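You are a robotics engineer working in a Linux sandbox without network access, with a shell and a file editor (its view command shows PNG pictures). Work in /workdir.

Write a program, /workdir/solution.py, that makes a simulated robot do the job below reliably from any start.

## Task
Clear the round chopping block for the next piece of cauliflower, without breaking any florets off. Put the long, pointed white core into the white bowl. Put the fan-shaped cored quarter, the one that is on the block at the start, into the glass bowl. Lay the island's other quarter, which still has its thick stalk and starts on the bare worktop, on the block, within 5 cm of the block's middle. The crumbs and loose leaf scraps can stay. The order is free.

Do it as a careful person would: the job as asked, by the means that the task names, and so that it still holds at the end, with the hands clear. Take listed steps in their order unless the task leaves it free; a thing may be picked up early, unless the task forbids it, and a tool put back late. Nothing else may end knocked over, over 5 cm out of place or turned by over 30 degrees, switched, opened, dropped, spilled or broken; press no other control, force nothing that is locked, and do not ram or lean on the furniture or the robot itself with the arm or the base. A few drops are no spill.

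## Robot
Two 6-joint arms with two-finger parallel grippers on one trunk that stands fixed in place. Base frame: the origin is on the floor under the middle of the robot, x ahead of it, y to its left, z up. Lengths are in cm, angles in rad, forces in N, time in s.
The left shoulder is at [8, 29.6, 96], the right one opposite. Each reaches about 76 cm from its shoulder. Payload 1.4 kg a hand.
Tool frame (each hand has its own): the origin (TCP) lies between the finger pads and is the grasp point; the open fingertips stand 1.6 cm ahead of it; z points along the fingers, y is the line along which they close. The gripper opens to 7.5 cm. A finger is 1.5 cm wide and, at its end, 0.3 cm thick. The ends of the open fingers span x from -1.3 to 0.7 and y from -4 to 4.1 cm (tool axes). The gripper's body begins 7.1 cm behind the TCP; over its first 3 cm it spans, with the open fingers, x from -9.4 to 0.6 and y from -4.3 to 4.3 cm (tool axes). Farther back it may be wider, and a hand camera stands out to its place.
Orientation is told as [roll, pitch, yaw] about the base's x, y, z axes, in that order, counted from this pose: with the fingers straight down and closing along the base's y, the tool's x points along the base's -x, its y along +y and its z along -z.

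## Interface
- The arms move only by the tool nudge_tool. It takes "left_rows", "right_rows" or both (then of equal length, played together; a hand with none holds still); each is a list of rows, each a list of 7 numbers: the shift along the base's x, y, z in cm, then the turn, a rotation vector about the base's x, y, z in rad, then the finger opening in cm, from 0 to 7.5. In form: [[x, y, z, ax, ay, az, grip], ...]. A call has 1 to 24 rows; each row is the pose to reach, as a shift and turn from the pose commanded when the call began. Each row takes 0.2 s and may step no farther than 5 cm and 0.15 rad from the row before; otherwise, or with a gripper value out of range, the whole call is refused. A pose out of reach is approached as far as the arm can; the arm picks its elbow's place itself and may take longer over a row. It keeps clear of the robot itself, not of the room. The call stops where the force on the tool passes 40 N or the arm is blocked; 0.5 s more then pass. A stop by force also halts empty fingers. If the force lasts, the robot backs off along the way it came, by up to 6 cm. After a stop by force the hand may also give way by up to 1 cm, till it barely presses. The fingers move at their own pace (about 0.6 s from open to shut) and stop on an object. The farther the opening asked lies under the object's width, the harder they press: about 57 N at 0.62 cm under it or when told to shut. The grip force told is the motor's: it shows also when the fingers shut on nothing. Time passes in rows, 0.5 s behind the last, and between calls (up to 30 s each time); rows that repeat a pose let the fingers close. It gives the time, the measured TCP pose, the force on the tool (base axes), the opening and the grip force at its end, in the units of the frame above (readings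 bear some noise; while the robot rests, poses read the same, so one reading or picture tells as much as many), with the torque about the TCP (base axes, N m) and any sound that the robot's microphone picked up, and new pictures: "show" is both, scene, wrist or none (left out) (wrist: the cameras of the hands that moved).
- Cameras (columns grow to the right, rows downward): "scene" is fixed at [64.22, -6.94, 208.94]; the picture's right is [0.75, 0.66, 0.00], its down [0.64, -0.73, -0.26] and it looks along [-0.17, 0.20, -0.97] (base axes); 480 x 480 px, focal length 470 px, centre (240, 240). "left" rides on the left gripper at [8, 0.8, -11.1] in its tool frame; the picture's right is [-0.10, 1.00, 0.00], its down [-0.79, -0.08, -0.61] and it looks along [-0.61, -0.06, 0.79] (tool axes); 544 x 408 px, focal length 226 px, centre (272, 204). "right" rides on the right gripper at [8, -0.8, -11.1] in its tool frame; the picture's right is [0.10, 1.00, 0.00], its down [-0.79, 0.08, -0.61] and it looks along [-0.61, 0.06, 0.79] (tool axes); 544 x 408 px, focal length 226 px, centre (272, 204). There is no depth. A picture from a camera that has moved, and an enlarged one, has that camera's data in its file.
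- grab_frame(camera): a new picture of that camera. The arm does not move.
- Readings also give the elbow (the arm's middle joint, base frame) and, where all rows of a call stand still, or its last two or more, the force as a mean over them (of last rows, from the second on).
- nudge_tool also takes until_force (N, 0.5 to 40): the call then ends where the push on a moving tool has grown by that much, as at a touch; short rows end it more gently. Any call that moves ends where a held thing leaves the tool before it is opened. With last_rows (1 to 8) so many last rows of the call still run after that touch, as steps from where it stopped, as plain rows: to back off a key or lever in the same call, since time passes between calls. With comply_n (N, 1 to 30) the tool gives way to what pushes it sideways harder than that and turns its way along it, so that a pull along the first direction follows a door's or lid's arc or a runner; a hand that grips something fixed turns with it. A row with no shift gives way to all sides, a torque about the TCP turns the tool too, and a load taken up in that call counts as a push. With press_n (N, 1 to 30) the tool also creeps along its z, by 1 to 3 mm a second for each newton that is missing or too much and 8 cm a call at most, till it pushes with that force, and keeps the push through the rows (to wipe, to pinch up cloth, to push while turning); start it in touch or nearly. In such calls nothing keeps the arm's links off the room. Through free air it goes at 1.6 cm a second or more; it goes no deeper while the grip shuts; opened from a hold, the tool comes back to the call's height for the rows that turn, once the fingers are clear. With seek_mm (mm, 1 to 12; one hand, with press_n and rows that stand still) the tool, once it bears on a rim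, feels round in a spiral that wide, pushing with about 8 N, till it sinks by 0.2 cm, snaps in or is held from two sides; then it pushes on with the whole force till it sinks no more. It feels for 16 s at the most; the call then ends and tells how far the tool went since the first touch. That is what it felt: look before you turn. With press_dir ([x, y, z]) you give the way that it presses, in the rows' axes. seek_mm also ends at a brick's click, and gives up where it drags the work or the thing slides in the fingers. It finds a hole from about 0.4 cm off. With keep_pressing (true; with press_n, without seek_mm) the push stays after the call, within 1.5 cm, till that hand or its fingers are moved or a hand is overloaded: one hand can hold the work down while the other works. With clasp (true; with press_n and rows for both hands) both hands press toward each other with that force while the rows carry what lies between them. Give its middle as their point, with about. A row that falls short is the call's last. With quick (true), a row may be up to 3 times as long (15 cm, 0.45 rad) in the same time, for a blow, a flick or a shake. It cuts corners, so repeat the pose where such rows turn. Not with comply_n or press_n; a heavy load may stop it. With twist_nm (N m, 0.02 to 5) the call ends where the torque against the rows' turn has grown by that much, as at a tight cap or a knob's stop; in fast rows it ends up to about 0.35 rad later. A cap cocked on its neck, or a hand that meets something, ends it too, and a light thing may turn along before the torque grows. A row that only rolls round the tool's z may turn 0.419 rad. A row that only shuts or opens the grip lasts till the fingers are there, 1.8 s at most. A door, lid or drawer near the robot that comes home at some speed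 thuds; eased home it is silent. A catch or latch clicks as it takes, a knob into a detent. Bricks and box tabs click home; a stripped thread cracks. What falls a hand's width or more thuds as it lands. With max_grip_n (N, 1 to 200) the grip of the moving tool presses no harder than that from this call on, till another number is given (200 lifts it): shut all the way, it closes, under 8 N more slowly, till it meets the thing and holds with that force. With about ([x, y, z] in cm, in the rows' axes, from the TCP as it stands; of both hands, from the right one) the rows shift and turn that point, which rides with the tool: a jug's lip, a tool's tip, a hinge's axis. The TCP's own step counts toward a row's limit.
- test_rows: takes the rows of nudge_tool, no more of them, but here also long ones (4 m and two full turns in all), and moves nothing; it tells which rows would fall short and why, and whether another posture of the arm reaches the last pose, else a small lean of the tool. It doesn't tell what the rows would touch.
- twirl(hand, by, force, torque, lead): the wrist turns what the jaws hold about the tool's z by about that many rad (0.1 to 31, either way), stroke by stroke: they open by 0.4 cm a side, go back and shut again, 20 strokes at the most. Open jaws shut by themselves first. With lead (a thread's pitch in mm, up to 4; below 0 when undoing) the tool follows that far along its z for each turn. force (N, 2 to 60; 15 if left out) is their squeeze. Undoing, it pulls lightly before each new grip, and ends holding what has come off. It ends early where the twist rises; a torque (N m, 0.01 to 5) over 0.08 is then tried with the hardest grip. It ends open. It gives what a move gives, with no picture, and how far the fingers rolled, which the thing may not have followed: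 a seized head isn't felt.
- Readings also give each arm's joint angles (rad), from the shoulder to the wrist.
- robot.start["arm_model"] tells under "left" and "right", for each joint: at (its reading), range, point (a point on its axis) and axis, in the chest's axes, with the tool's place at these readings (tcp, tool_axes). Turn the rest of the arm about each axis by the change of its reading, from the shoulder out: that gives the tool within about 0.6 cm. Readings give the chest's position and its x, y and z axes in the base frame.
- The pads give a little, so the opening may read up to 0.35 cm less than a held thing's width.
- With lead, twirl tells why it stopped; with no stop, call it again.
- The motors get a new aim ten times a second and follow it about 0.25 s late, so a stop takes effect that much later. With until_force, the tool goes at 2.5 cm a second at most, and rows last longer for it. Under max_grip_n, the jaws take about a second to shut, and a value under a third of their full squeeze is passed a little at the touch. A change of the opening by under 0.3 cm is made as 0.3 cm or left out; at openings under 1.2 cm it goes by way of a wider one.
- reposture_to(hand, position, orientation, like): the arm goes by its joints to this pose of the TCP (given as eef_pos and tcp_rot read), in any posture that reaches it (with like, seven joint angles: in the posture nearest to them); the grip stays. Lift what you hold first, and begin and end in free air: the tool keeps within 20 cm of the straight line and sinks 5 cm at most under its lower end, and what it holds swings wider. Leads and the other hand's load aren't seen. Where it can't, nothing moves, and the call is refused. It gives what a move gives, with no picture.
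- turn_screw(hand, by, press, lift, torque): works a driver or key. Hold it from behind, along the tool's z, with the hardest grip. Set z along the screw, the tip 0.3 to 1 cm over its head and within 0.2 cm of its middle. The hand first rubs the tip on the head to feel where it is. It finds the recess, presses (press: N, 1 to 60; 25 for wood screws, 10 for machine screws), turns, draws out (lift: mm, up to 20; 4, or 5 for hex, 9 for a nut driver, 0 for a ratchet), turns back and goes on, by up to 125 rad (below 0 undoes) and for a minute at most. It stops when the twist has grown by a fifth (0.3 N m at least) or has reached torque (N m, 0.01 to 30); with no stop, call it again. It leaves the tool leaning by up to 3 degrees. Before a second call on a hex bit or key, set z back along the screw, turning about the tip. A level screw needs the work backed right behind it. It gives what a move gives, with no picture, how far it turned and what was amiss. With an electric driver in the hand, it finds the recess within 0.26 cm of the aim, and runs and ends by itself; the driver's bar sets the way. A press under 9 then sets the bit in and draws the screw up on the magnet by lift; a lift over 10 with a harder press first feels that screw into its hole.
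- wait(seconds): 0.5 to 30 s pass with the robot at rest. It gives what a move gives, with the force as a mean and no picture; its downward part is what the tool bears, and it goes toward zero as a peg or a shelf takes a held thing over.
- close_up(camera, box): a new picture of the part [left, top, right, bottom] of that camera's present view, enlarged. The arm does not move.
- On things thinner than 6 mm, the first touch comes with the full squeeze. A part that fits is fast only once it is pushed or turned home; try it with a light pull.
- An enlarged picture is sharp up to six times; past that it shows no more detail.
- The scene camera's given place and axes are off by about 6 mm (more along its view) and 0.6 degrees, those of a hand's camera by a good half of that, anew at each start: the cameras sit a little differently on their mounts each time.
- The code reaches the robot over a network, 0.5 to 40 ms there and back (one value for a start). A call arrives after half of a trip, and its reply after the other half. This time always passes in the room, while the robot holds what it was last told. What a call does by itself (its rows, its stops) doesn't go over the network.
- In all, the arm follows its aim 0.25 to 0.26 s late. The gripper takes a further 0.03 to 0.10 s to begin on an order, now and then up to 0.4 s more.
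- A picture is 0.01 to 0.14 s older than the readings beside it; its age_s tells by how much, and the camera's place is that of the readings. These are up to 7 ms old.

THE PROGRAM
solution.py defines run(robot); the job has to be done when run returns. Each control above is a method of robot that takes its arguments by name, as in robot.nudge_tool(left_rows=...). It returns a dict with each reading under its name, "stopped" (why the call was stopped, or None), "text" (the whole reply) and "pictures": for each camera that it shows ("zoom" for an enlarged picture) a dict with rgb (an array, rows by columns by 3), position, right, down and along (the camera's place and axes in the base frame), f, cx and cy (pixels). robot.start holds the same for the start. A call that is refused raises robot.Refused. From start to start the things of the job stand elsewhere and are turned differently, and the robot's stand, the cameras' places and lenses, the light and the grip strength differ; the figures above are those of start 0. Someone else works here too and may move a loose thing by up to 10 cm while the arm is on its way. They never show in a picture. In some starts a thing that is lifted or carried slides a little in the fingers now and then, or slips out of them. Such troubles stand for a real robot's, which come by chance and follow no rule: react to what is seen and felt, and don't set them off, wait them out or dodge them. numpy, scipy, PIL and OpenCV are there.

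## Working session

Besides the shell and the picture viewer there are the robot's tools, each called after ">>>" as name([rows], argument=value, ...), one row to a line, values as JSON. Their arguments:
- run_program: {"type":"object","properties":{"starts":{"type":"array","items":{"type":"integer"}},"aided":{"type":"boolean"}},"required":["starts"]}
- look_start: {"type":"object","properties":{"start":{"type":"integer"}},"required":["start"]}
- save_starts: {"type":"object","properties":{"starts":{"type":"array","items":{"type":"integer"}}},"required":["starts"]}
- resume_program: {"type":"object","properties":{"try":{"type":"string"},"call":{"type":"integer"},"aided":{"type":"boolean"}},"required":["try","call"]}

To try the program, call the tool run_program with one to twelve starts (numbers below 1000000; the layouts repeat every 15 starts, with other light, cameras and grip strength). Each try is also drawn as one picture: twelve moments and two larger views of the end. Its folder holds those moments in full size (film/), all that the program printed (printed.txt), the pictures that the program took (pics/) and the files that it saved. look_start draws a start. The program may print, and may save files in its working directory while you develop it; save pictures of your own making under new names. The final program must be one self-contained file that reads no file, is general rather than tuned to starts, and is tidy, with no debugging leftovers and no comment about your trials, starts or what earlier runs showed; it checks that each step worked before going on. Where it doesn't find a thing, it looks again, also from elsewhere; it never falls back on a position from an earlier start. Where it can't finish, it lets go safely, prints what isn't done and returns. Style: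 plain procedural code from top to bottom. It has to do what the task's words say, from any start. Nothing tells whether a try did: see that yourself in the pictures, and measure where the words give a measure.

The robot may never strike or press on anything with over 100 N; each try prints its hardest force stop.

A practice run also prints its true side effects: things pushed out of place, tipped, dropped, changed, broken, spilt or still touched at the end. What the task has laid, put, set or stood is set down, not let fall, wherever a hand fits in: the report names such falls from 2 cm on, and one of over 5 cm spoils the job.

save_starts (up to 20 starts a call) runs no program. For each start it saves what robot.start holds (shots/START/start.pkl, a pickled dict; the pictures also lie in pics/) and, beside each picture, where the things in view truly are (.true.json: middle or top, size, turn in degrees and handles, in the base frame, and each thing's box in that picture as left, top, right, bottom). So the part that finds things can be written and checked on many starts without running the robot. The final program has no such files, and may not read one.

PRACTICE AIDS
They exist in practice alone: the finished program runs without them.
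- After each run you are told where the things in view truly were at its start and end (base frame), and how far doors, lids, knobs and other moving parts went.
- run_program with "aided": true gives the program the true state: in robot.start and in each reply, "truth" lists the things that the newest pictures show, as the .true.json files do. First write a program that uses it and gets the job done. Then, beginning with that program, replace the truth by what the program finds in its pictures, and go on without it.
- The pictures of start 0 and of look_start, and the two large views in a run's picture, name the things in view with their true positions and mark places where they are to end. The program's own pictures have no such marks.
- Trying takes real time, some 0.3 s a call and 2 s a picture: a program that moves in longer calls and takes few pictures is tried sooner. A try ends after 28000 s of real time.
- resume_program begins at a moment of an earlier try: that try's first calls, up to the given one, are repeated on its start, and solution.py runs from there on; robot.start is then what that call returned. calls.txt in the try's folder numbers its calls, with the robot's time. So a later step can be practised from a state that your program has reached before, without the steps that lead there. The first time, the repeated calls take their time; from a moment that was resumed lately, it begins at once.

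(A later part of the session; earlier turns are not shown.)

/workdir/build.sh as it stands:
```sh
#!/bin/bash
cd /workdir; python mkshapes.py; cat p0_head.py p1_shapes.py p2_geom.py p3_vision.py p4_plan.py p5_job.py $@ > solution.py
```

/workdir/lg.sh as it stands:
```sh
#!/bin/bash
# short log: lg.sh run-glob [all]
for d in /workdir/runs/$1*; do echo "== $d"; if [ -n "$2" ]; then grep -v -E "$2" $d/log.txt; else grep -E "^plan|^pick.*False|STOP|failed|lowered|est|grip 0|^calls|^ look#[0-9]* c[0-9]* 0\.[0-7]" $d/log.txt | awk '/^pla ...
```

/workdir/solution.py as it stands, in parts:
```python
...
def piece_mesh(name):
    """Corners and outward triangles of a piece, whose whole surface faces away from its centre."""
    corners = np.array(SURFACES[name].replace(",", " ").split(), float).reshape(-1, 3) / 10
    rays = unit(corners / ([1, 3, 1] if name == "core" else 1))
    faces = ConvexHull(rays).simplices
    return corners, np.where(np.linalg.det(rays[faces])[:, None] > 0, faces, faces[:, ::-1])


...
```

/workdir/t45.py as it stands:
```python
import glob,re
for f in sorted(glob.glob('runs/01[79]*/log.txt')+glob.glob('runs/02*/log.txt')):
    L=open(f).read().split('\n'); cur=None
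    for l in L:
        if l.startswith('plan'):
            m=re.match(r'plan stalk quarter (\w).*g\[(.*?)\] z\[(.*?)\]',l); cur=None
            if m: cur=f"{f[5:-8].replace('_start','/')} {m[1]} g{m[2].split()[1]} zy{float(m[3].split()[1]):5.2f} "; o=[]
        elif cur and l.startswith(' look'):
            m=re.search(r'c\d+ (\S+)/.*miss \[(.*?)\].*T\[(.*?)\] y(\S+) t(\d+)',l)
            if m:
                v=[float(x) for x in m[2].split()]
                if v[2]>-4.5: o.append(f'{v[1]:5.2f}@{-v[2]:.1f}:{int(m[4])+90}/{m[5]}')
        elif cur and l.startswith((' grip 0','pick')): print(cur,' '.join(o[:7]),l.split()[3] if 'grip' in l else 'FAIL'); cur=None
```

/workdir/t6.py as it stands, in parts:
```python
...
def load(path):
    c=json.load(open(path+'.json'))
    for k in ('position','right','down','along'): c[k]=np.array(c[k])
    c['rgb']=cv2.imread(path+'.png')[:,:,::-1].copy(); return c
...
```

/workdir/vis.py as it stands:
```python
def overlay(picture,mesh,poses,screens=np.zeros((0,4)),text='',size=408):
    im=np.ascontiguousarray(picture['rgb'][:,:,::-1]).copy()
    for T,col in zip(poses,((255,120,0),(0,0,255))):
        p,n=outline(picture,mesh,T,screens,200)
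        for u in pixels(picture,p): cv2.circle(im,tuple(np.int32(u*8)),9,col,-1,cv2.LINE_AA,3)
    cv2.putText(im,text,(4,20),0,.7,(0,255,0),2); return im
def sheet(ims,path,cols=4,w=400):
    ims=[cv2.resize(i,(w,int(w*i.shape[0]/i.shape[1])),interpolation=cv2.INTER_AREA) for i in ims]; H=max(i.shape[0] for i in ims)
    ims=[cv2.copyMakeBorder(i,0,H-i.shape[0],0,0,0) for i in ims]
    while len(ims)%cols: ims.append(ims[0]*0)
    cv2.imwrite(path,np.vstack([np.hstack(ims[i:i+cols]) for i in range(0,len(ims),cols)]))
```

>>> run_program(starts=[153,154,155,156,160,164,150,171], aided=true)

```text
start 153: the program ran to its end; ended at 205 s after 134 calls; force stops 0; side effects: none; picture: runs/031_start153/film.png
truly, at the start (base frame, cm): cauliflower core middle [56.2, 44.8, 102.0], turned 90.0 degrees; white bowl middle [70.0, 8.0, 95.9], turned 90.0 degrees; cored cauliflower quarter middle [55.4, 26.8, 105.4], turned 90.0 degrees; glass bowl middle [45.2, 1.5, 96.1], turned -86.0 degrees; cauliflower quarter middle [40.0, 18.9, 98.4], turned -90.0 degrees; chopping block top [60.0, 40.0, 99.2], turned 90.0 degrees; small leaf scrap middle [49.2, 37.6, 99.5], turned 90.0 degrees; cauliflower floret middle [39.6, 24.4, 95.1], turned -90.0 degrees; green leaf scrap middle [48.8, 32.9, 99.7], turned 90.0 degrees; cauliflower floret middle [37.3, 21.0, 94.0], turned -90.0 degrees; cauliflower floret middle [42.3, 21.4, 93.9], turned -90.0 degrees; cauliflower floret middle [37.2, 17.4, 94.4], turned -90.0 degrees; cauliflower floret middle [52.5, 28.6, 104.6], turned 90.0 degrees; cauliflower floret middle [37.8, 16.0, 96.5], turned -90.0 degrees; cauliflower floret middle [42.8, 17.6, 94.2], turned -90.0 degrees; cauliflower floret middle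 [53.5, 27.0, 102.0], turned 90.0 degrees
truly, at the end (base frame, cm): cauliflower core middle [69.5, 6.2, 94.7], turned 27.0 degrees; white bowl middle [70.0, 8.0, 95.9], turned 90.0 degrees; cored cauliflower quarter middle [44.4, 2.4, 98.1], turned 33.0 degrees; glass bowl middle [45.2, 1.5, 96.1], turned -86.0 degrees; cauliflower quarter middle [60.0, 40.5, 106.2], turned -80.0 degrees; small leaf scrap middle [49.2, 37.6, 99.5], turned 90.0 degrees; green leaf scrap middle [48.8, 32.9, 99.7], turned 90.0 degrees; cauliflower floret middle [57.0, 42.1, 101.7], turned -80.0 degrees; cauliflower crumb middle [56.2, 51.4, 99.3], turned 90.0 degrees; cauliflower floret middle [57.6, 38.5, 102.2], turned -80.0 degrees; cauliflower floret middle [58.7, 45.8, 102.9], turned -80.0 degrees; cauliflower floret middle [58.3, 37.2, 104.3], turned -80.0 degrees; pale leaf rib middle [56.8, 34.3, 99.8], turned 90.0 degrees; cauliflower crumb middle [58.4, 37.1, 99.4], turned 90.0 degrees; cauliflower floret middle [61.9, 43.3, 101.7], turned -80.0 degrees; cauliflower floret middle [63.1, 38.4, 104.2], turned -80.0 degrees
truly, parts that move: west island top drawer slides from 0 (shut) to 420 (open) mm: 0 at the start, 0 to 0 on the way, 0 at the end

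start 154: the program ran to its end; ended at 213 s after 144 calls; force stops 0; side effects: none; picture: runs/031_start154/film.png
truly, at the start (base frame, cm): cauliflower core middle [56.2, 44.8, 102.0], turned 90.0 degrees; white bowl middle [70.0, 8.0, 95.9], turned 90.0 degrees; cored cauliflower quarter middle [55.4, 26.8, 105.4], turned 90.0 degrees; glass bowl middle [42.6, -3.2, 96.1], turned -48.0 degrees; cauliflower quarter middle [40.0, 18.9, 98.4], turned -90.0 degrees; chopping block top [60.0, 40.0, 99.2], turned 90.0 degrees; small leaf scrap middle [49.2, 37.6, 99.5], turned 90.0 degrees; cauliflower floret middle [39.6, 24.4, 95.1], turned -90.0 degrees; green leaf scrap middle [48.8, 32.9, 99.7], turned 90.0 degrees; cauliflower floret middle [37.3, 21.0, 94.0], turned -90.0 degrees; cauliflower floret middle [42.3, 21.4, 93.9], turned -90.0 degrees; cauliflower floret middle [37.2, 17.4, 94.4], turned -90.0 degrees; cauliflower floret middle [52.5, 28.6, 104.6], turned 90.0 degrees; cauliflower floret middle [37.8, 16.0, 96.5], turned -90.0 degrees; cauliflower floret middle [42.8, 17.6, 94.2], turned -90.0 degrees; cauliflower floret middle [53.5, 27.0, 102.0], turned 90.0 degrees
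truly, at the end (base frame, cm): cauliflower core middle [70.1, 7.0, 95.8], turned 101.0 degrees; white bowl middle [70.0, 8.0, 95.9], turned 90.0 degrees; cored cauliflower quarter middle [41.8, -2.9, 98.3], turned 30.0 degrees; glass bowl middle [42.8, -3.3, 96.1], turned -47.0 degrees; cauliflower quarter middle [59.8, 40.6, 106.2], turned -84.0 degrees; chopping block top [60.0, 40.0, 99.2], turned 90.0 degrees; small leaf scrap middle [49.2, 37.6, 99.5], turned 90.0 degrees; green leaf scrap middle [48.8, 32.9, 99.7], turned 90.0 degrees; cauliflower floret middle [56.9, 42.4, 101.8], turned -84.0 degrees; cauliflower crumb middle [56.2, 51.4, 99.3], turned 90.0 degrees; cauliflower floret middle [57.2, 38.8, 102.2], turned -84.0 degrees; cauliflower floret middle [57.9, 37.5, 104.3], turned -84.0 degrees; cauliflower floret middle [58.8, 45.9, 102.9], turned -84.0 degrees; pale leaf rib middle [56.8, 34.3, 99.8], turned 90.0 degrees; cauliflower crumb middle [58.4, 37.1, 99.4], turned 90.0 degrees; cauliflower floret middle [61.8, 43.3, 101.7], turned -84.0 degrees
truly, parts that move: west island top drawer slides from 0 (shut) to 420 (open) mm: 0 at the start, 0 to 0 on the way, 0 at the end

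start 155: the program ran to its end; ended at 206 s after 132 calls; force stops 0; side effects: none; picture: runs/031_start155/film.png
truly, at the start (base frame, cm): cauliflower core middle [56.2, 4.8, 102.0], turned 90.0 degrees; white bowl middle [70.0, -32.0, 95.9], turned 90.0 degrees; cored cauliflower quarter middle [55.4, -13.2, 105.4], turned 90.0 degrees; glass bowl middle [45.5, -51.4, 96.1], turned -13.0 degrees; cauliflower quarter middle [40.0, -21.1, 98.4], turned -90.0 degrees; chopping block top [60.0, 0.0, 99.2], turned 90.0 degrees; cauliflower floret middle [37.8, -24.0, 96.5], turned -90.0 degrees; cauliflower leaf middle [42.7, -24.8, 96.7], turned -90.0 degrees; cauliflower floret middle [37.2, -22.6, 94.4], turned -90.0 degrees; cauliflower floret middle [42.6, -23.6, 96.4], turned -90.0 degrees; cauliflower floret middle [42.8, -22.4, 94.2], turned -90.0 degrees; cauliflower floret middle [37.3, -19.0, 94.0], turned -90.0 degrees; cauliflower floret middle [42.3, -18.6, 93.9], turned -90.0 degrees; cauliflower floret middle [39.6, -15.6, 95.1], turned -90.0 degrees; east island top drawer middle [55.2, 25.0, 76.2], slid to 0.0 (shut 0.0, open 42.0); sheet pan middle [66.4, 32.8, 92.6], turned 72.0 degrees
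truly, at the end (base frame, cm): cauliflower core middle [69.3, -32.4, 95.8], turned 57.0 degrees; white bowl middle [70.0, -32.0, 95.9], turned 90.0 degrees; cored cauliflower quarter middle [44.5, -50.9, 98.2], turned 40.0 degrees; glass bowl middle [45.5, -51.4, 96.1], turned -13.0 degrees; cauliflower quarter middle [60.1, -0.5, 106.2], turned -82.0 degrees; chopping block top [60.0, 0.0, 99.2], turned 90.0 degrees; cauliflower floret middle [42.4, -56.2, 98.6], turned 40.0 degrees; cauliflower floret middle [41.2, -53.2, 96.2], turned 40.0 degrees; cauliflower floret middle [43.8, -47.6, 97.0], turned 40.0 degrees; cauliflower floret middle [42.8, -49.8, 94.9], turned 40.0 degrees; cauliflower floret middle [44.8, -56.1, 96.1], turned 40.0 degrees; cauliflower floret middle [47.9, -50.5, 95.4], turned 40.0 degrees; cauliflower floret middle [47.5, -53.2, 94.7], turned 40.0 degrees; cauliflower leaf middle [49.8, -51.3, 94.0], turned 40.0 degrees
truly, parts that move: east island top drawer slides from 0 (shut) to 420 (open) mm: 0 at the start, 0 to 0 on the way, 0 at the end; west island top drawer slides from 0 (shut) to 420 (open) mm: 0 at the start, 0 to 0 on the way, 0 at the end

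start 156: the program ran to its end; ended at 255 s after 147 calls; force stops 0; side effects: none; picture: runs/031_start156/film.png
truly, at the start (base frame, cm): cauliflower core middle [61.2, 29.8, 102.0], turned 90.0 degrees; white bowl middle [75.0, -7.0, 95.9], turned 90.0 degrees; cored cauliflower quarter middle [60.4, 11.8, 105.4], turned 90.0 degrees; glass bowl middle [51.6, -14.5, 96.1], turned 7.0 degrees; cauliflower quarter middle [45.0, 3.9, 98.4], turned -90.0 degrees; chopping block top [65.0, 25.0, 99.2], turned 90.0 degrees; cauliflower floret middle [44.6, 9.4, 95.1], turned -90.0 degrees; small leaf scrap middle [54.2, 22.6, 99.5], turned 90.0 degrees; cauliflower floret middle [42.3, 6.0, 94.0], turned -90.0 degrees; green leaf scrap middle [53.8, 17.9, 99.7], turned 90.0 degrees; cauliflower floret middle [47.3, 6.4, 93.9], turned -90.0 degrees; cauliflower floret middle [42.2, 2.4, 94.4], turned -90.0 degrees; cauliflower floret middle [47.8, 2.6, 94.2], turned -90.0 degrees; cauliflower floret middle [42.8, 1.0, 96.5], turned -90.0 degrees; cauliflower floret middle [47.6, 1.4, 96.4], turned -90.0 degrees; cauliflower floret middle [57.5, 13.6, 104.6], turned 90.0 degrees
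truly, at the end (base frame, cm): cauliflower core middle [74.9, -5.3, 94.0], turned 18.0 degrees; white bowl middle [74.9, -7.0, 95.9], turned 88.0 degrees; cored cauliflower quarter middle [50.8, -15.2, 98.2], turned 133.0 degrees; glass bowl middle [51.6, -14.5, 96.1], turned 7.0 degrees; cauliflower quarter middle [64.1, 24.4, 106.2], turned -96.0 degrees; chopping block top [65.0, 25.0, 99.2], turned 90.0 degrees; small leaf scrap middle [54.2, 22.6, 99.5], turned 90.0 degrees; cauliflower floret middle [47.4, -15.9, 97.3], turned 133.0 degrees; green leaf scrap middle [53.8, 17.9, 99.7], turned 90.0 degrees
truly, parts that move: west island top drawer slides from 0 (shut) to 420 (open) mm: 0 at the start, 0 to 0 on the way, 0 at the end

start 160: the program ran to its end; ended at 239 s after 161 calls; force stops 0; side effects: none; picture: runs/031_start160/film.png
truly, at the start (base frame, cm): cauliflower core middle [56.2, 44.8, 102.0], turned 90.0 degrees; white bowl middle [70.0, 8.0, 95.9], turned 90.0 degrees; cored cauliflower quarter middle [55.4, 26.8, 105.4], turned 90.0 degrees; glass bowl middle [44.2, -1.8, 96.1], turned 57.0 degrees; cauliflower quarter middle [40.0, 18.9, 98.4], turned -90.0 degrees; chopping block top [60.0, 40.0, 99.2], turned 90.0 degrees; small leaf scrap middle [49.2, 37.6, 99.5], turned 90.0 degrees; cauliflower floret middle [39.6, 24.4, 95.1], turned -90.0 degrees; green leaf scrap middle [48.8, 32.9, 99.7], turned 90.0 degrees; cauliflower floret middle [37.3, 21.0, 94.0], turned -90.0 degrees; cauliflower floret middle [42.3, 21.4, 93.9], turned -90.0 degrees; cauliflower floret middle [37.2, 17.4, 94.4], turned -90.0 degrees; cauliflower floret middle [52.5, 28.6, 104.6], turned 90.0 degrees; cauliflower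 floret middle [37.8, 16.0, 96.5], turned -90.0 degrees; cauliflower floret middle [42.8, 17.6, 94.2], turned -90.0 degrees; cauliflower floret middle [53.5, 27.0, 102.0], turned 90.0 degrees
truly, at the end (base frame, cm): cauliflower core middle [67.3, 7.9, 93.3], turned 88.0 degrees; white bowl middle [70.0, 8.0, 95.9], turned 90.0 degrees; cored cauliflower quarter middle [42.8, -0.7, 98.2], turned 60.0 degrees; glass bowl middle [44.2, -1.8, 96.1], turned 57.0 degrees; cauliflower quarter middle [60.7, 39.5, 106.2], turned -67.0 degrees; chopping block top [60.0, 40.0, 99.2], turned 90.0 degrees; small leaf scrap middle [49.2, 37.6, 99.5], turned 90.0 degrees; green leaf scrap middle [48.8, 32.9, 99.7], turned 90.0 degrees; cauliflower crumb middle [56.2, 51.4, 99.3], turned 90.0 degrees; cauliflower floret middle [58.2, 44.4, 102.9], turned -67.0 degrees; cauliflower floret middle [57.4, 40.4, 101.7], turned -67.0 degrees; cauliflower floret middle [58.7, 37.1, 102.2], turned -67.0 degrees; pale leaf rib middle [56.8, 34.3, 99.8], turned 90.0 degrees; cauliflower crumb middle [58.4, 37.1, 99.4], turned 90.0 degrees; cauliflower floret middle [59.7, 36.0, 104.3], turned -67.0 degrees; cauliflower floret middle [61.9, 42.7, 101.7], turned -67.0 degrees
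truly, parts that move: west island top drawer slides from 0 (shut) to 420 (open) mm: 0 at the start, 0 to 0 on the way, 0 at the end

start 164: the program ran to its end; ended at 310 s after 194 calls; force stops 0; side effects: none; picture: runs/031_start164/film.png
truly, at the start (base frame, cm): cauliflower core middle [56.2, 14.8, 102.0], turned 90.0 degrees; white bowl middle [70.0, -22.0, 95.9], turned 90.0 degrees; cored cauliflower quarter middle [55.4, -3.2, 105.4], turned 90.0 degrees; glass bowl middle [45.0, -33.2, 96.1], turned 158.0 degrees; cauliflower quarter middle [40.0, -11.1, 98.4], turned -90.0 degrees; chopping block top [60.0, 10.0, 99.2], turned 90.0 degrees; cauliflower floret middle [37.8, -14.0, 96.5], turned -90.0 degrees; cauliflower leaf middle [42.7, -14.8, 96.7], turned -90.0 degrees; cauliflower floret middle [37.2, -12.6, 94.4], turned -90.0 degrees; cauliflower floret middle [42.6, -13.6, 96.4], turned -90.0 degrees; cauliflower floret middle [42.8, -12.4, 94.2], turned -90.0 degrees; cauliflower floret middle [37.3, -9.0, 94.0], turned -90.0 degrees; east island top drawer middle [55.2, 35.0, 76.2], slid to 0.0 (shut 0.0, open 42.0); cauliflower floret middle [42.3, -8.6, 93.9], turned -90.0 degrees; sheet pan middle [66.4, 42.8, 92.6], turned 72.0 degrees
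truly, at the end (base frame, cm): cauliflower core middle [68.1, -23.0, 93.2], turned 109.0 degrees; white bowl middle [70.0, -22.0, 95.9], turned 90.0 degrees; cored cauliflower quarter middle [44.3, -33.8, 98.2], turned 97.0 degrees; glass bowl middle [45.6, -33.4, 96.1], turned 161.0 degrees; cauliflower quarter middle [60.6, 10.5, 106.3], turned -79.0 degrees; cauliflower floret middle [41.2, -32.5, 97.1], turned 97.0 degrees; cauliflower floret middle [44.3, -37.8, 96.0], turned 97.0 degrees; cauliflower floret middle [47.5, -38.5, 98.4], turned 97.0 degrees; cauliflower floret middle [42.4, -34.5, 94.9], turned 97.0 degrees; cauliflower floret middle [45.8, -30.7, 95.4], turned 97.0 degrees; cauliflower floret middle [48.8, -36.3, 95.9], turned 97.0 degrees; cauliflower floret middle [47.9, -32.5, 94.7], turned 97.0 degrees; cauliflower leaf middle [47.6, -29.5, 94.1], turned 97.0 degrees
truly, parts that move: east island top drawer slides from 0 (shut) to 420 (open) mm: 0 at the start, 0 to 0 on the way, 0 at the end

start 150: the program ran to its end; ended at 216 s after 148 calls; force stops 0; side effects: none; picture: runs/031_start150/film.png
truly, at the start (base frame, cm): cauliflower core middle [61.2, 49.8, 102.0], turned 90.0 degrees; white bowl middle [75.0, 13.0, 95.9], turned 90.0 degrees; cored cauliflower quarter middle [60.4, 31.8, 105.4], turned 90.0 degrees; glass bowl middle [49.2, -2.5, 96.1], turned 74.0 degrees; cauliflower quarter middle [45.0, 23.9, 98.4], turned -90.0 degrees; chopping block top [65.0, 45.0, 99.2], turned 90.0 degrees; cauliflower floret middle [42.2, 22.4, 94.4], turned -90.0 degrees; cauliflower floret middle [42.8, 21.0, 96.5], turned -90.0 degrees; cauliflower floret middle [44.6, 29.4, 95.1], turned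 -90.0 degrees; cauliflower floret middle [47.3, 26.4, 93.9], turned -90.0 degrees; cauliflower floret middle [47.8, 22.6, 94.2], turned -90.0 degrees; cauliflower floret middle [47.6, 21.4, 96.4], turned -90.0 degrees; cauliflower leaf middle [47.7, 20.2, 96.7], turned -90.0 degrees; green leaf scrap middle [53.8, 37.9, 99.7], turned 90.0 degrees; small leaf scrap middle [54.2, 42.6, 99.5], turned 90.0 degrees; cauliflower floret middle [58.5, 32.0, 102.0], turned 90.0 degrees
truly, at the end (base frame, cm): cauliflower core middle [74.4, 13.4, 92.9], turned 21.0 degrees; white bowl middle [75.1, 12.9, 95.9], turned 88.0 degrees; cored cauliflower quarter middle [47.8, -1.4, 98.6], turned 55.0 degrees; glass bowl middle [49.2, -2.5, 96.1], turned 74.0 degrees; cauliflower quarter middle [65.2, 45.2, 106.2], turned -102.0 degrees; chopping block top [65.0, 45.0, 99.2], turned 90.0 degrees; small leaf scrap middle [54.4, 43.0, 99.5], turned 99.0 degrees; green leaf scrap middle [55.8, 39.6, 99.7], turned 80.0 degrees; cauliflower floret middle [62.6, 42.9, 103.9], turned -102.0 degrees; cauliflower floret middle [62.5, 44.5, 101.9], turned -102.0 degrees; pale leaf rib middle [61.8, 39.3, 99.8], turned 90.0 degrees; cauliflower crumb middle [61.2, 56.4, 99.3], turned 90.0 degrees; cauliflower floret middle [63.4, 48.0, 101.7], turned -102.0 degrees
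truly, parts that move: west island top drawer slides from 0 (shut) to 420 (open) mm: 0 at the start, 0 to 0 on the way, 0 at the end

start 171: the program ran to its end; ended at 301 s after 174 calls; force stops 0; side effects: none; picture: runs/031_start171/film.png
truly, at the start (base frame, cm): cauliflower core middle [61.2, 29.8, 102.0], turned 90.0 degrees; white bowl middle [75.0, -7.0, 95.9], turned 90.0 degrees; cored cauliflower quarter middle [60.4, 11.8, 105.4], turned 90.0 degrees; glass bowl middle [51.6, -14.5, 96.1], turned 7.0 degrees; cauliflower quarter middle [45.0, 3.9, 98.4], turned -90.0 degrees; chopping block top [65.0, 25.0, 99.2], turned 90.0 degrees; cauliflower floret middle [44.6, 9.4, 95.1], turned -90.0 degrees; small leaf scrap middle [54.2, 22.6, 99.5], turned 90.0 degrees; cauliflower floret middle [42.3, 6.0, 94.0], turned -90.0 degrees; green leaf scrap middle [53.8, 17.9, 99.7], turned 90.0 degrees; cauliflower floret middle [47.3, 6.4, 93.9], turned -90.0 degrees; cauliflower floret middle [42.2, 2.4, 94.4], turned -90.0 degrees; cauliflower floret middle [47.8, 2.6, 94.2], turned -90.0 degrees; cauliflower floret middle [42.8, 1.0, 96.5], turned -90.0 degrees; cauliflower floret middle [47.6, 1.4, 96.4], turned -90.0 degrees; cauliflower leaf middle [47.7, 0.2, 96.7], turned -90.0 degrees
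truly, at the end (base frame, cm): cauliflower core middle [73.8, -7.8, 95.9], turned 118.0 degrees; white bowl middle [74.7, -7.1, 95.9], turned 86.0 degrees; cored cauliflower quarter middle [50.7, -15.0, 98.2], turned 97.0 degrees; glass bowl middle [51.6, -14.5, 96.1], turned 7.0 degrees; cauliflower quarter middle [65.2, 24.7, 106.2], turned -81.0 degrees; chopping block top [65.0, 25.0, 99.2], turned 90.0 degrees; small leaf scrap middle [54.2, 22.6, 99.5], turned 90.0 degrees; cauliflower crumb middle [61.2, 36.4, 99.3], turned 90.0 degrees; cauliflower floret middle [50.7, -19.0, 96.1], turned 97.0 degrees; cauliflower floret middle [53.9, -19.7, 98.5], turned 97.0 degrees; green leaf scrap middle [53.8, 17.9, 99.7], turned 90.0 degrees; cauliflower floret middle [47.6, -13.7, 97.0], turned 97.0 degrees; cauliflower floret middle [48.8, -15.8, 94.9], turned 97.0 degrees
truly, parts that move: west island top drawer slides from 0 (shut) to 420 (open) mm: 0 at the start, 0 to 0 on the way, 0 at the end
```

```bash
cd /workdir; ./lg.sh 031; python t45.py | tail -0; sed -i "s#glob.glob('runs/01\[79\]\*/log.txt')+glob.glob('runs/02\*/log.txt')#glob.glob('runs/'+__import__('sys').argv[1]+'*/log.txt')#" t45.py; python t45.py 031
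```

```text
== /workdir/runs/031_start150
plan cored quarter left 2.0/2.4 g[-46 4 17] z[ 0.85 -0.02 -0.52] y[-0.52 -0. -0.86] rel z 97.9 tilt 32
 grip 0 c29 w6.57 F25.9 dz 0.0
 look#13 c36 0.79/3 step [-0. -0. 0.2] 1d miss [ 0.07 0.14 -0.19] [ 2. 0. -2.] w6.42 lag [-0.4 -0.6 -2.3] T[50.6, -3.2, 110.4] y51 t28
 lowered c45 off [ 0.5 0.6 -0.2] com [50.3 -2.7 97.8] F [-8.1, 7.2, -2.1]
 est [ 49.9 -2.1 100.6] T[50.9, -2.5, 100.1] y49 t35
plan core left 2.7/2.2 g[-11 -16 10] z[ 0.46 0.39 -0.8 ] y[ 0.88 -0.1 0.46] rel z 99.5 tilt 100
 grip 0 c79 w3.56 F24.3 dz 0.0
 lowered c98 off [ 0.2 0.1 -1.8] com [75.8 12.1 97.7] F [-6.8, 0.9, -0.5]
 est [74.1 13. 95.8] T[74.7, 13.6, 96.8] y-2 t105
plan stalk quarter left -0.1/1.2 g[ 1 -24 19] z[ 0.87 0.18 -0.47] y[0.28 0.6 0.75] rel z 102.6 tilt 2
 grip 0 c122 w6.97 F27.6 dz 0.0
 lowered c138 off [0.7 0.1 0.2] com [ 66.8 44.7 102.8] F [-1.3, -0.7, -2.5]
 est [ 65.4 44.9 106.4] T[65.3, 45.6, 106.3] y-95 t6
calls 148
== /workdir/runs/031_start153
plan cored quarter left 1.9/2.4 g[-13 -37 14] z[ 0.71 0.56 -0.43] y[0.17 0.46 0.87] rel z 97.6 tilt 36
 grip 0 c22 w6.76 F25.7 dz 0.0
 lowered c39 off [-0.1 -0.4 -0.1] com [45.9 0.9 97.4] F [-2.6, -0.1, -2.7]
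 est [46.3 3. 99.1] T[46.3, 3.2, 99.2] y58 t37
plan core left 1.4/2.1 g[ -9 -16 8] z[ 0.34 0.29 -0.89] y[ 0.94 -0.01 0.35] rel z 99.3 tilt 74
 grip 0 c68 w3.13 F22.8 dz 0.0
 lowered c85 off [ 0.5 0. -0.3] com [71. 7.7 99. ] F [-11.6, 4.0, -3.7]
 est [69.6 9.1 97.7] T[69.7, 9.1, 97.6] y84 t79
plan stalk quarter left 2.6/1.6 g[ 2 -27 20] z[ 0.94 -0.15 -0.32] y[0.34 0.61 0.72] rel z 102.7 tilt 3
 grip 0 c109 w6.78 F26.3 dz 0.0
 lowered c125 off [ 0.4 -0. 0.1] com [ 61. 39.8 102.9] F [-5.0, -0.8, 0.3]
 est [ 60.4 39.4 106.5] T[59.9, 40.5, 106.3] y-79 t2
calls 134
== /workdir/runs/031_start154
plan cored quarter left 1.9/2.4 g[-13 -37 14] z[ 0.7 0.56 -0.44] y[0.17 0.47 0.86] rel z 97.6 tilt 36
 grip 0 c22 w6.85 F24.3 dz 0.0
 lowered c40 off [-0.1 -0.2 -1.2] com [43.5 -3.3 96.4] F [-4.8, 2.2, -1.1]
 est [44.4 -2.4 98.2] T[44.3, -2.7, 99.0] y26 t31
plan core left 1.8/2.1 g[-10 -13 9] z[ 0.46 0. -0.89] y[0.89 0. 0.46] rel z 99.4 tilt 80
 grip 0 c72 w3.11 F23.7 dz 0.0
 lowered c91 off [ 0.2 0. -1.4] com [70.9 8.4 97.9] F [-1.9, 0.5, -1.7]
 est [68.8 9.2 96.9] T[68.9, 9.3, 97.8] y109 t69
plan stalk quarter left 0.3/1.3 g[ 1 -24 19] z[ 0.95 -0.04 -0.3 ] y[0.27 0.6 0.75] rel z 102.7 tilt 1
 grip 0 c117 w7.03 F24.9 dz 0.0
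 look#26 c120 0.68/3 step [ 0.2 -0.1 0.3] 2d miss [ 0.32 -0.11 -0.41] [-2. -0. 1.] w7.03 lag [ 0.6 -0.5 2.3] T[40.3, 19.1, 101.2] y-78 t1
 lowered c134 off [ 0.4 0.2 -0.2] com [ 61.5 41. 102.6] F [-3.3, -0.4, -0.1]
 est [ 60.7 40. 106.2] T[60.1, 40.5, 106.3] y-71 t2
calls 144
== /workdir/runs/031_start155
plan cored quarter right 1.9/2.4 g[-13 -37 14] z[ 0.69 0.57 -0.45] y[0.18 0.47 0.87] rel z 97.6 tilt 36
 grip 0 c21 w6.73 F25.3 dz 0.0
 lowered c39 off [-0.1 -0.7 -0.2] com [ 45.9 -52.8 97.3] F [-3.4, 0.3, -1.1]
 est [ 47.1 -50. 99.1] T[47.1, -50.4, 99.4] y53 t34
plan core right 2.5/2.0 g[-10 -18 9] z[ 0.37 0.47 -0.8 ] y[0.88 0.09 0.46] rel z 98.9 tilt 71
 grip 0 c67 w3.65 F24.5 dz 0.0
 lowered c83 off [ 0.3 0.1 -1.8] com [ 70. -32.8 97.1] F [-4.6, 0.1, -0.9]
 est [ 69.1 -30.6 95.9] T[69.3, -30.8, 97.2] y81 t78
plan stalk quarter right -0.1/1.2 g[ 1 -24 19] z[ 0.87 0.18 -0.46] y[0.27 0.61 0.74] rel z 102.6 tilt 1
 grip 0 c107 w6.99 F24.2 dz 0.0
 lowered c123 off [0.9 0.3 0.3] com [ 60.9 -0.4 102.9] F [-3.0, -1.9, -1.9]
 est [ 60.6 -0.1 106.4] T[60.2, 0.3, 106.3] y-74 t6
calls 132
== /workdir/runs/031_start156
plan cored quarter right 2.3/2.7 g[-27 -25 11] z[ 0.93 -0.07 -0.36] y[0.37 0.27 0.89] rel z 98.1 tilt 38
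 grip 0 c27 w6.98 F26.5 dz 0.0
 lowered c46 off [ 0.3 -0. -1.4] com [ 52.8 -14.6 96.8] F [-1.9, -0.8, -3.3]
 est [ 51. -12.3 98.8] T[51.2, -12.7, 99.4] y140 t36
plan core left 6.0/4.7 g[-12 -21 10] z[ 0.56 0.14 -0.82] y[ 0.83 -0.01 0.56] rel z 99.8 tilt 89
 grip 0 c78 w3.25 F25.6 dz 0.0
 lowered c96 off [ 0.3 -0.2 -1.4] com [71.9 -6.3 98.4] F [-0.4, -0.3, -1.3]
 est [70.5 -4.4 96.7] T[71.0, -4.2, 97.5] y-5 t94
plan stalk quarter left 0.4/1.3 g[ 1 -24 19] z[ 0.95 -0.07 -0.31] y[0.29 0.61 0.74] rel z 102.6 tilt 1
 grip 0 c121 w7.03 F24.5 dz 0.0
 lowered c137 off [0.7 0.2 0.2] com [ 66.4 24.5 102.8] F [-3.2, 0.4, -1.6]
 est [ 65.4 25.2 106.3] T[64.9, 25.3, 106.4] y-76 t3
calls 147
== /workdir/runs/031_start160
plan cored quarter left 1.8/2.5 g[-27 -25 11] z[ 0.88 0.19 -0.43] y[0.38 0.27 0.89] rel z 98.0 tilt 35
 grip 0 c20 w7.07 F24.6 dz 0.0
 lowered c40 off [ 0.1 -1. -0.7] com [45.5 -2.6 97.3] F [-5.3, 0.8, -3.0]
 est [46. -1.3 99.4] T[45.7, -0.9, 99.7] y66 t33
plan core left 1.3/2.1 g[ -9 -16 8] z[ 0.34 0.29 -0.89] y[ 0.94 -0.01 0.35] rel z 99.2 tilt 73
 grip 0 c72 w3.32 F23.7 dz 0.0
 lowered c90 off [-0.1 0. -0.5] com [70.1 8.4 98.8] F [-7.9, 2.3, -3.0]
 est [68.6 9.4 97.5] T[68.7, 9.5, 97.7] y95 t75
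plan stalk quarter left 0.2/1.3 g[ 1 -24 19] z[ 0.95 -0.05 -0.3 ] y[0.27 0.6 0.75] rel z 102.7 tilt 2
 look#24 c114 0.78/3 step [ 0.4 -0.3 1. ] 1d miss [ 0.24 -0.1 -2.67] [-1. -1. 0.] w7.48 lag [-0.6 -0.1 -0.9] T[41.4, 19.1, 98.5] y-87 t11
pick c114 False
plan stalk quarter left 3.5/1.6 g[ 2 -27 20] z[ 0.94 -0.12 -0.31] y[0.32 0.62 0.71] rel z 102.7 tilt 3
 grip 0 c136 w6.69 F25.5 dz 0.0
 lowered c151 off [0.4 0.2 0.1] com [ 61. 40.4 102.7] F [-4.2, 1.0, -2.6]
 est [ 60.3 39.7 106.3] T[60.4, 39.8, 106.4] y-61 t2
calls 161
== /workdir/runs/031_start164
plan cored quarter right 1.9/2.6 g[-27 -25 11] z[ 0.92 -0.02 -0.39] y[0.38 0.28 0.88] rel z 98.1 tilt 37
 grip 0 c26 w6.97 F28.5 dz 0.0
 lowered c45 off [ 0.8 0.1 -0.9] com [ 47. -34.2 97.2] F [-3.5, -1.3, 1.2]
 est [ 45.9 -31.2 99.3] T[46.2, -31.9, 99.3] y111 t36
plan core left 0.9/1.4 g[-8 -7 8] z[ 0.29 -0.56 -0.77] y[0.94 0.01 0.35] rel z 101.6 tilt 9
 grip 0 c78 w3.25 F23.4 dz 0.0
 lowered c93 off [-0.1 0.1 -1. ] com [ 54.5 -3.6 100.7] F [-10.2, 5.8, -4.3]
 est [ 53.4 -0.7 101.7] T[53.8, -1.2, 102.0] y109 t4
plan core right 2.1/2.0 g[-10 -14 9] z[ 0.38 0.3 -0.88] y[0.83 0.3 0.46] rel z 98.9 tilt 59
 grip 0 c130 w2.96 F25.0 dz 0.0
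 lowered c146 off [0. 0. 0.1] com [ 70.5 -23.3 99. ] F [-6.3, -1.8, -3.3]
 est [ 68.4 -21. 98.2] T[68.5, -21.3, 97.6] y126 t67
plan stalk quarter right -0.1/1.2 g[ 1 -24 19] z[ 0.92 0.07 -0.38] y[0.27 0.61 0.74] rel z 102.6 tilt 2
 grip 0 c169 w6.97 F23.5 dz 0.0
 look#38 c176 0.77/3 step [0. 0.4 0.6] 3d miss [ 0.58 -0.15 -0.12] [-2. -1. 0.] w6.97 lag [-0.6 0.1 -0.4] T[60.0, 9.3, 108.4] y-79 t3
 lowered c184 off [0.4 0.4 0.9] com [ 61.3 8.9 104. ] F [-2.2, -3.2, -1.5]
 est [ 60.5 9.6 107.5] T[60.0, 9.8, 106.3] y-78 t7
calls 194
== /workdir/runs/031_start171
plan cored quarter right 2.3/2.4 g[-13 -37 14] z[ 0.7 0.56 -0.44] y[0.18 0.46 0.87] rel z 97.6 tilt 36
 grip 0 c21 w6.76 F25.3 dz 0.0
 lowered c42 off [ 0.7 -0.4 -0.5] com [ 53.3 -14.3 97.1] F [-4.7, -3.4, -2.3]
 est [ 51.9 -12.5 98.9] T[51.8, -12.6, 99.4] y102 t34
plan core left 6.5/6.2 g[-10 -11 9] z[ 0.46 -0.15 -0.88] y[ 0.89 -0. 0.46] rel z 100.7 tilt 78
 grip 0 c72 w3.4 F24.0 dz 0.0
 lowered c89 off [ 0.2 -0.1 -1.2] com [71.7 -4.9 99.6] F [-4.8, 2.5, -0.9]
 est [69.8 -4.2 98.3] T[70.3, -3.8, 98.7] y160 t79
plan stalk quarter left 0.1/1.2 g[ 1 -24 19] z[ 0.94 -0.02 -0.33] y[0.27 0.61 0.74] rel z 102.6 tilt 2
pick c110 False
plan stalk quarter left 1.6/1.2 g[ 1 -24 19] z[ 0.93 0.01 -0.38] y[0.3 0.6 0.74] rel z 102.6 tilt 2
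pick c125 False
plan stalk quarter left 3.3/1.3 g[ 1 -24 19] z[ 0.95 -0.04 -0.31] y[0.27 0.6 0.75] rel z 102.7 tilt 1
 grip 0 c147 w6.95 F27.1 dz 0.0
 lowered c164 off [ 0.5 0. -0. ] com [ 66.1 25.4 102.5] F [0.6, -0.5, -1.3]
 est [ 65.3 24.8 106.1] T[65.2, 24.9, 106.3] y-67 t4
calls 174
031/150 l g-24 zy 0.18   0.16@3.6:0/0 -0.09@1.7:1/0  0.07@-0.1:1/0 w6.97
031/153 l g-27 zy-0.15   0.05@3.5:0/0  0.01@1.8:0/0  0.07@0.1:0/0 w6.78
031/154 l g-24 zy-0.04   0.06@3.5:0/0  0.11@1.7:2/0  0.12@0.1:12/0 w7.03
031/155 r g-24 zy 0.18   0.15@3.5:0/0 -0.00@1.7:4/0  0.01@-0.1:4/0 w6.99
031/156 l g-24 zy-0.07   0.13@3.6:0/0 -0.01@1.5:0/0 -0.06@-0.1:0/0 w7.03
031/160 l g-24 zy-0.05   0.27@3.6:3/0 -0.02@3.4:3/0 -0.10@2.7:3/11 FAIL
031/160 l g-27 zy-0.12   0.14@3.5:3/0  0.07@1.7:3/0  0.09@-0.3:3/0 w6.69
031/164 r g-24 zy 0.07  -0.03@3.8:0/0 -0.06@1.8:4/0  0.01@0.0:6/0 w6.97
031/171 l g-24 zy-0.02   0.07@3.4:0/0  0.15@2.3:0/0 FAIL
031/171 l g-24 zy 0.01   FAIL
031/171 l g-24 zy-0.04   0.03@3.5:0/0 -0.06@1.9:0/0  0.12@0.1:0/0 w6.95Exception ignored on flushing sys.stdout:
BrokenPipeError: [Errno 32] Broken pipe
```

```bash
cd /workdir && ./lg.sh 031_start171 'vessels' | sed -n '/plan stalk/,$p' | cut -c1-170 | head -60; ./lg.sh 031_start160 'vessels' | sed -n '/plan stalk/,$p' | head -22
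```

```text
plan stalk quarter left 1.8/1.3 g[ 1 -24 19] z[ 0.95 -0.04 -0.31] y[0.27 0.61 0.75] rel z 102.6 tilt 1
 look#20 c100 0.94/3 step [-0.4 0.8 0.2] 3d miss [ 0.03 0.48 -10.71] [-0. 3. 1.] w7.5 lag [ 0.1 0. -0.2] T[45.0, 3.9, 98.4] y-90 t0
plan stalk quarter left 0.1/1.2 g[ 1 -24 19] z[ 0.94 -0.02 -0.33] y[0.27 0.61 0.74] rel z 102.6 tilt 2
 look#21 c103 0.90/1 step [ 0. -0.3 0. ] 0d miss [-0.15 0.04 -6.14] [ 0. 0. -0.] w7.5 lag [ 0.3 -0.3 0.2] T[45.0, 3.9, 98.4] y-90 t0
 look#22 c107 0.87/3 step [-0.1 0.2 0.1] 1d miss [ 0.12 0.07 -3.35] [ 1. -1. 0.] w7.5 lag [-0.2 0.1 0.5] T[45.0, 3.9, 98.4] y-90 t0
 look#23 c110 0.92/3 step [ 0.1 -0.1 0.3] 12d miss [ 0.49 0.15 -2.29] [ 7. -9. 3.] w7.5 lag [ 0.2 -0.1 0.1] T[45.0, 3.9, 98.4] y-90 t0
pick c110 False
 grip 7.5 c111 w7.5 F0.1 dz -3.8
 match#24 stalk quarter 1 1.00 [45.5 4.4 94.8] tilt 1 T[45.0, 3.9, 98.4] y-90 t0
survey c119 ['cored quarter', 'stalk quarter', 'core'] {'core', 'cored quarter'}
plan stalk quarter left 3.3/1.3 g[ 1 -24 19] z[ 0.95 -0.04 -0.31] y[0.27 0.61 0.75] rel z 102.6 tilt 1
 look#25 c121 0.93/3 step [-0.3 0.4 -0.1] 4d miss [ -0.7 -0.09 -10.75] [-2. 3. 0.] w7.5 lag [ 0.2 0.2 -0.2] T[45.0, 3.9, 98.4] y-90 t0
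plan stalk quarter left 1.6/1.2 g[ 1 -24 19] z[ 0.93 0.01 -0.38] y[0.3 0.6 0.74] rel z 102.6 tilt 2
 look#26 c125 0.93/3 step [ 0.2 -0.2 0.1] 8d miss [ 0.36 0.49 -6.43] [ 6. -5. 2.] w7.5 lag [-0.2 -0.1 0.4] T[45.0, 3.9, 98.4] y-90 t0
pick c125 False
 grip 7.5 c126 w7.5 F0.0 dz -2.0
 match#27 stalk quarter 1 1.00 [45.5 4.4 94.8] tilt 1 T[45.0, 3.9, 98.4] y-90 t0
survey c132 ['cored quarter', 'stalk quarter', 'core'] {'core', 'cored quarter'}
plan stalk quarter left 4.8/1.3 g[ 1 -24 19] z[ 0.95 -0.04 -0.31] y[0.27 0.6 0.75] rel z 102.7 tilt 1
 look#28 c134 0.96/1 step [-0.2 0.2 -0. ] 1d miss [ -0.3 0.07 -10.71] [ 1. 0. -0.] w7.5 lag [-0.2 0.3 -0.1] T[45.0, 3.9, 98.4] y-90 t0
plan stalk quarter left 3.3/1.3 g[ 1 -24 19] z[ 0.95 -0.04 -0.31] y[0.27 0.6 0.75] rel z 102.7 tilt 1
 look#29 c138 0.87/3 step [-0. -0.1 0.1] 0d miss [-0.14 -0.01 -6.01] [ 0. -0. -0.] w7.5 lag [ 0. -0.3 0.5] T[45.0, 3.9, 98.4] y-90 t0
 look#30 c142 0.88/3 step [-0. 0. 0.] 0d miss [-0.19 0.03 -3.51] [-0. -0. -0.] w7.5 lag [ 0.1 -0. 0.1] T[45.0, 3.9, 98.4] y-90 t0
 look#31 c144 0.91/2 step [0. 0.2 0.3] 3d miss [ 0.48 -0.06 -1.87] [ 1. -2. 1.] w7.5 lag [ 0.4 -0.4 0.2] T[45.0, 3.9, 98.4] y-90 t0
 look#32 c146 0.89/2 step [-0.1 0.1 0.2] 2d miss [ 0.3 0.12 -0.09] [ 1. -1. 0.] w7.5 lag [ 0.3 -0.2 0.1] T[45.0, 3.9, 98.4] y-90 t0
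 grip 0 c147 w6.95 F27.1 dz 0.0
pick c149 True
 look#33 c150 0.84/3 step [ 0.1 -0.1 0. ] 1d miss [ 0.25 0.04 -0.12] [ 2. -0. 0.] w6.95 lag [ 0.4 -0.2 2.6] T[45.0, 4.0, 101.2] y-90 t1
 look#34 c154 0.91/1 step [ 0.1 -0.1 -0.1] 1d miss [ 0.13 -0.06 -0.15] [ 2. -1. 1.] w6.95 lag [ 0.1 0.1 -1.5] T[64.7, 24.9, 109.4] y-67 t2
 lowered c164 off [ 0.5 0. -0. ] com [ 66.1 25.4 102.5] F [0.6, -0.5, -1.3]
 est [ 65.3 24.8 106.1] T[65.2, 24.9, 106.3] y-67 t4
placed c165 [ 66.1 25.4 102.5]
 grip 7.5 c166 w7.5 F0.2 dz 0.0
 match#35 stalk quarter 1 0.99 [ 65.6 25.2 102.6] tilt 1 T[65.2, 24.7, 106.2] y-81 t0
survey c174 ['cored quarter', 'stalk quarter', 'core'] {'core', 'cored quarter'}
calls 174
plan stalk quarter left 1.7/1.3 g[ 1 -24 19] z[ 0.95 -0.05 -0.3 ] y[0.27 0.6 0.75] rel z 102.6 tilt 1
 look#20 c101 0.87/3 step [-0.5 0.3 0.5] 1d miss [ 0.29 0.51 -11.38] [-1. 0. 0.] w7.45 lag [ 0.1 -0. -0.2] T[40.0, 18.9, 98.4] y-90 t0
plan stalk quarter left 0.2/1.3 g[ 1 -24 19] z[ 0.95 -0.05 -0.3 ] y[0.27 0.6 0.75] rel z 102.7 tilt 2
 look#21 c105 0.86/3 step [ 0.1 -0.1 -0. ] 0d miss [-0.16 0.01 -5.98] [-0. -0. -0.] w7.45 lag [-0.1 0.3 0.3] T[40.0, 18.9, 98.4] y-90 t0
 look#22 c108 0.88/3 step [-0.1 0.3 0.2] 4d miss [ 0.48 0.27 -3.56] [ 2. -4. 1.] w7.46 lag [-0.1 -0. 0.5] T[40.1, 18.9, 98.4] y-87 t0
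 look#23 c110 0.88/1 step [-0. -0.1 -0.2] 0d miss [-0.13 -0.02 -3.4 ] [-0. -0. -0.] w7.45 lag [-0.1 -0.1 0.5] T[40.1, 18.9, 98.4] y-87 t0
 look#24 c114 0.78/3 step [ 0.4 -0.3 1. ] 1d miss [ 0.24 -0.1 -2.67] [-1. -1. 0.] w7.48 lag [-0.6 -0.1 -0.9] T[41.4, 19.1, 98.5] y-87 t11
pick c114 False
 grip 7.5 c115 w7.47 F1.2 dz -3.0
 match#25 stalk quarter 1 0.95 [40.5 19.5 94.8] tilt 1 T[40.1, 18.9, 98.4] y-87 t0
survey c122 ['cored quarter', 'stalk quarter', 'core'] {'cored quarter', 'core'}
plan stalk quarter left 5.0/1.6 g[ 2 -27 20] z[ 0.94 -0.12 -0.32] y[0.32 0.62 0.71] rel z 102.7 tilt 3
 look#26 c124 0.87/3 step [-0.2 -0.1 0. ] 0d miss [ -0.1 0.17 -11.04] [ 0. 0. -1.] w7.45 lag [-0. 0. -0.1] T[40.1, 18.9, 98.4] y-87 t0
plan stalk quarter left 3.5/1.6 g[ 2 -27 20] z[ 0.94 -0.12 -0.31] y[0.32 0.62 0.71] rel z 102.7 tilt 3
 look#27 c127 0.88/1 step [ 0. -0.1 -0.1] 0d miss [-0.17 -0.08 -5.97] [ 0. -0. 0.] w7.45 lag [0.2 0.1 0.2] T[40.1, 18.9, 98.4] y-87 t0
 look#28 c129 0.90/1 step [-0.1 0.1 0. ] 0d miss [ 0.21 0.14 -3.48] [0. 0. 0.] w7.45 lag [ 0.4 -0.1 0.4] T[40.1, 18.9, 98.4] y-87 t0
 look#29 c132 0.88/3 step [-0. 0.3 0.4] 1d miss [ 0.42 0.07 -1.68] [0. 0. 0.] w7.46 lag [-0.1 0.1 -0.1] T[40.1, 18.9, 98.4] y-87 t0
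 look#30 c135 0.86/3 step [-0.1 -0.1 -0.5] 2d miss [-0.32 0.09 0.35] [ 2. -1. -0.] w7.45 lag [0. 0.1 0. ] T[40.1, 18.9, 98.4] y-87 t0
 grip 0 c136 w6.69 F25.5 dz 0.0
pick c138 True
 look#31 c139 0.87/3 step [0.1 0. 0.3] 1d miss [-0.12 0.05 0.21] [ 1. 0. -1.] w6.69 lag [0.7 0. 2.2] T[40.1, 19.0, 101.2] y-87 t1
 look#32 c142 0.93/1 step [-0. 0.1 0. ] 1d miss [-0.01 0.05 0.3 ] [ 2. 1. -1.] w6.68 lag [-0.3 0.3 0. ] T[59.8, 39.6, 109.4] y-60 t2
```

```bash
cd /workdir && ./build.sh && cat vis.py && cat > t47.py <<'E'
import pickle,sys
from solution import *
exec(open('vis.py').read())
V=pickle.load(open('runs/031_start171/views.pkl','rb'))
m=piece_mesh('stalk quarter')
Q=[v for v in V if v['n']==len(m[0])]
print(len(Q),len(m[0]))
ims=[]
for i in (1,2,3,5,7,9):
    v=Q[i]; ims.append(overlay(v['picture'],m,[v['expected'],v['placed']],v['screens'],f"{i} {v['share']:.2f}"))
sheet(ims,'tmp/a.png',3,520)
E
python t47.py
```

```text
def overlay(picture,mesh,poses,screens=np.zeros((0,4)),text='',size=408):
    im=np.ascontiguousarray(picture['rgb'][:,:,::-1]).copy()
    for T,col in zip(poses,((255,120,0),(0,0,255))):
        p,n=outline(picture,mesh,T,screens,200)
        for u in pixels(picture,p): cv2.circle(im,tuple(np.int32(u*8)),9,col,-1,cv2.LINE_AA,3)
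    cv2.putText(im,text,(4,20),0,.7,(0,255,0),2); return im
def sheet(ims,path,cols=4,w=400):
    ims=[cv2.resize(i,(w,int(w*i.shape[0]/i.shape[1])),interpolation=cv2.INTER_AREA) for i in ims]; H=max(i.shape[0] for i in ims)
    ims=[cv2.copyMakeBorder(i,0,H-i.shape[0],0,0,0) for i in ims]
    while len(ims)%cols: ims.append(ims[0]*0)
    cv2.imwrite(path,np.vstack([np.hstack(ims[i:i+cols]) for i in range(0,len(ims),cols)]))
13 220
```

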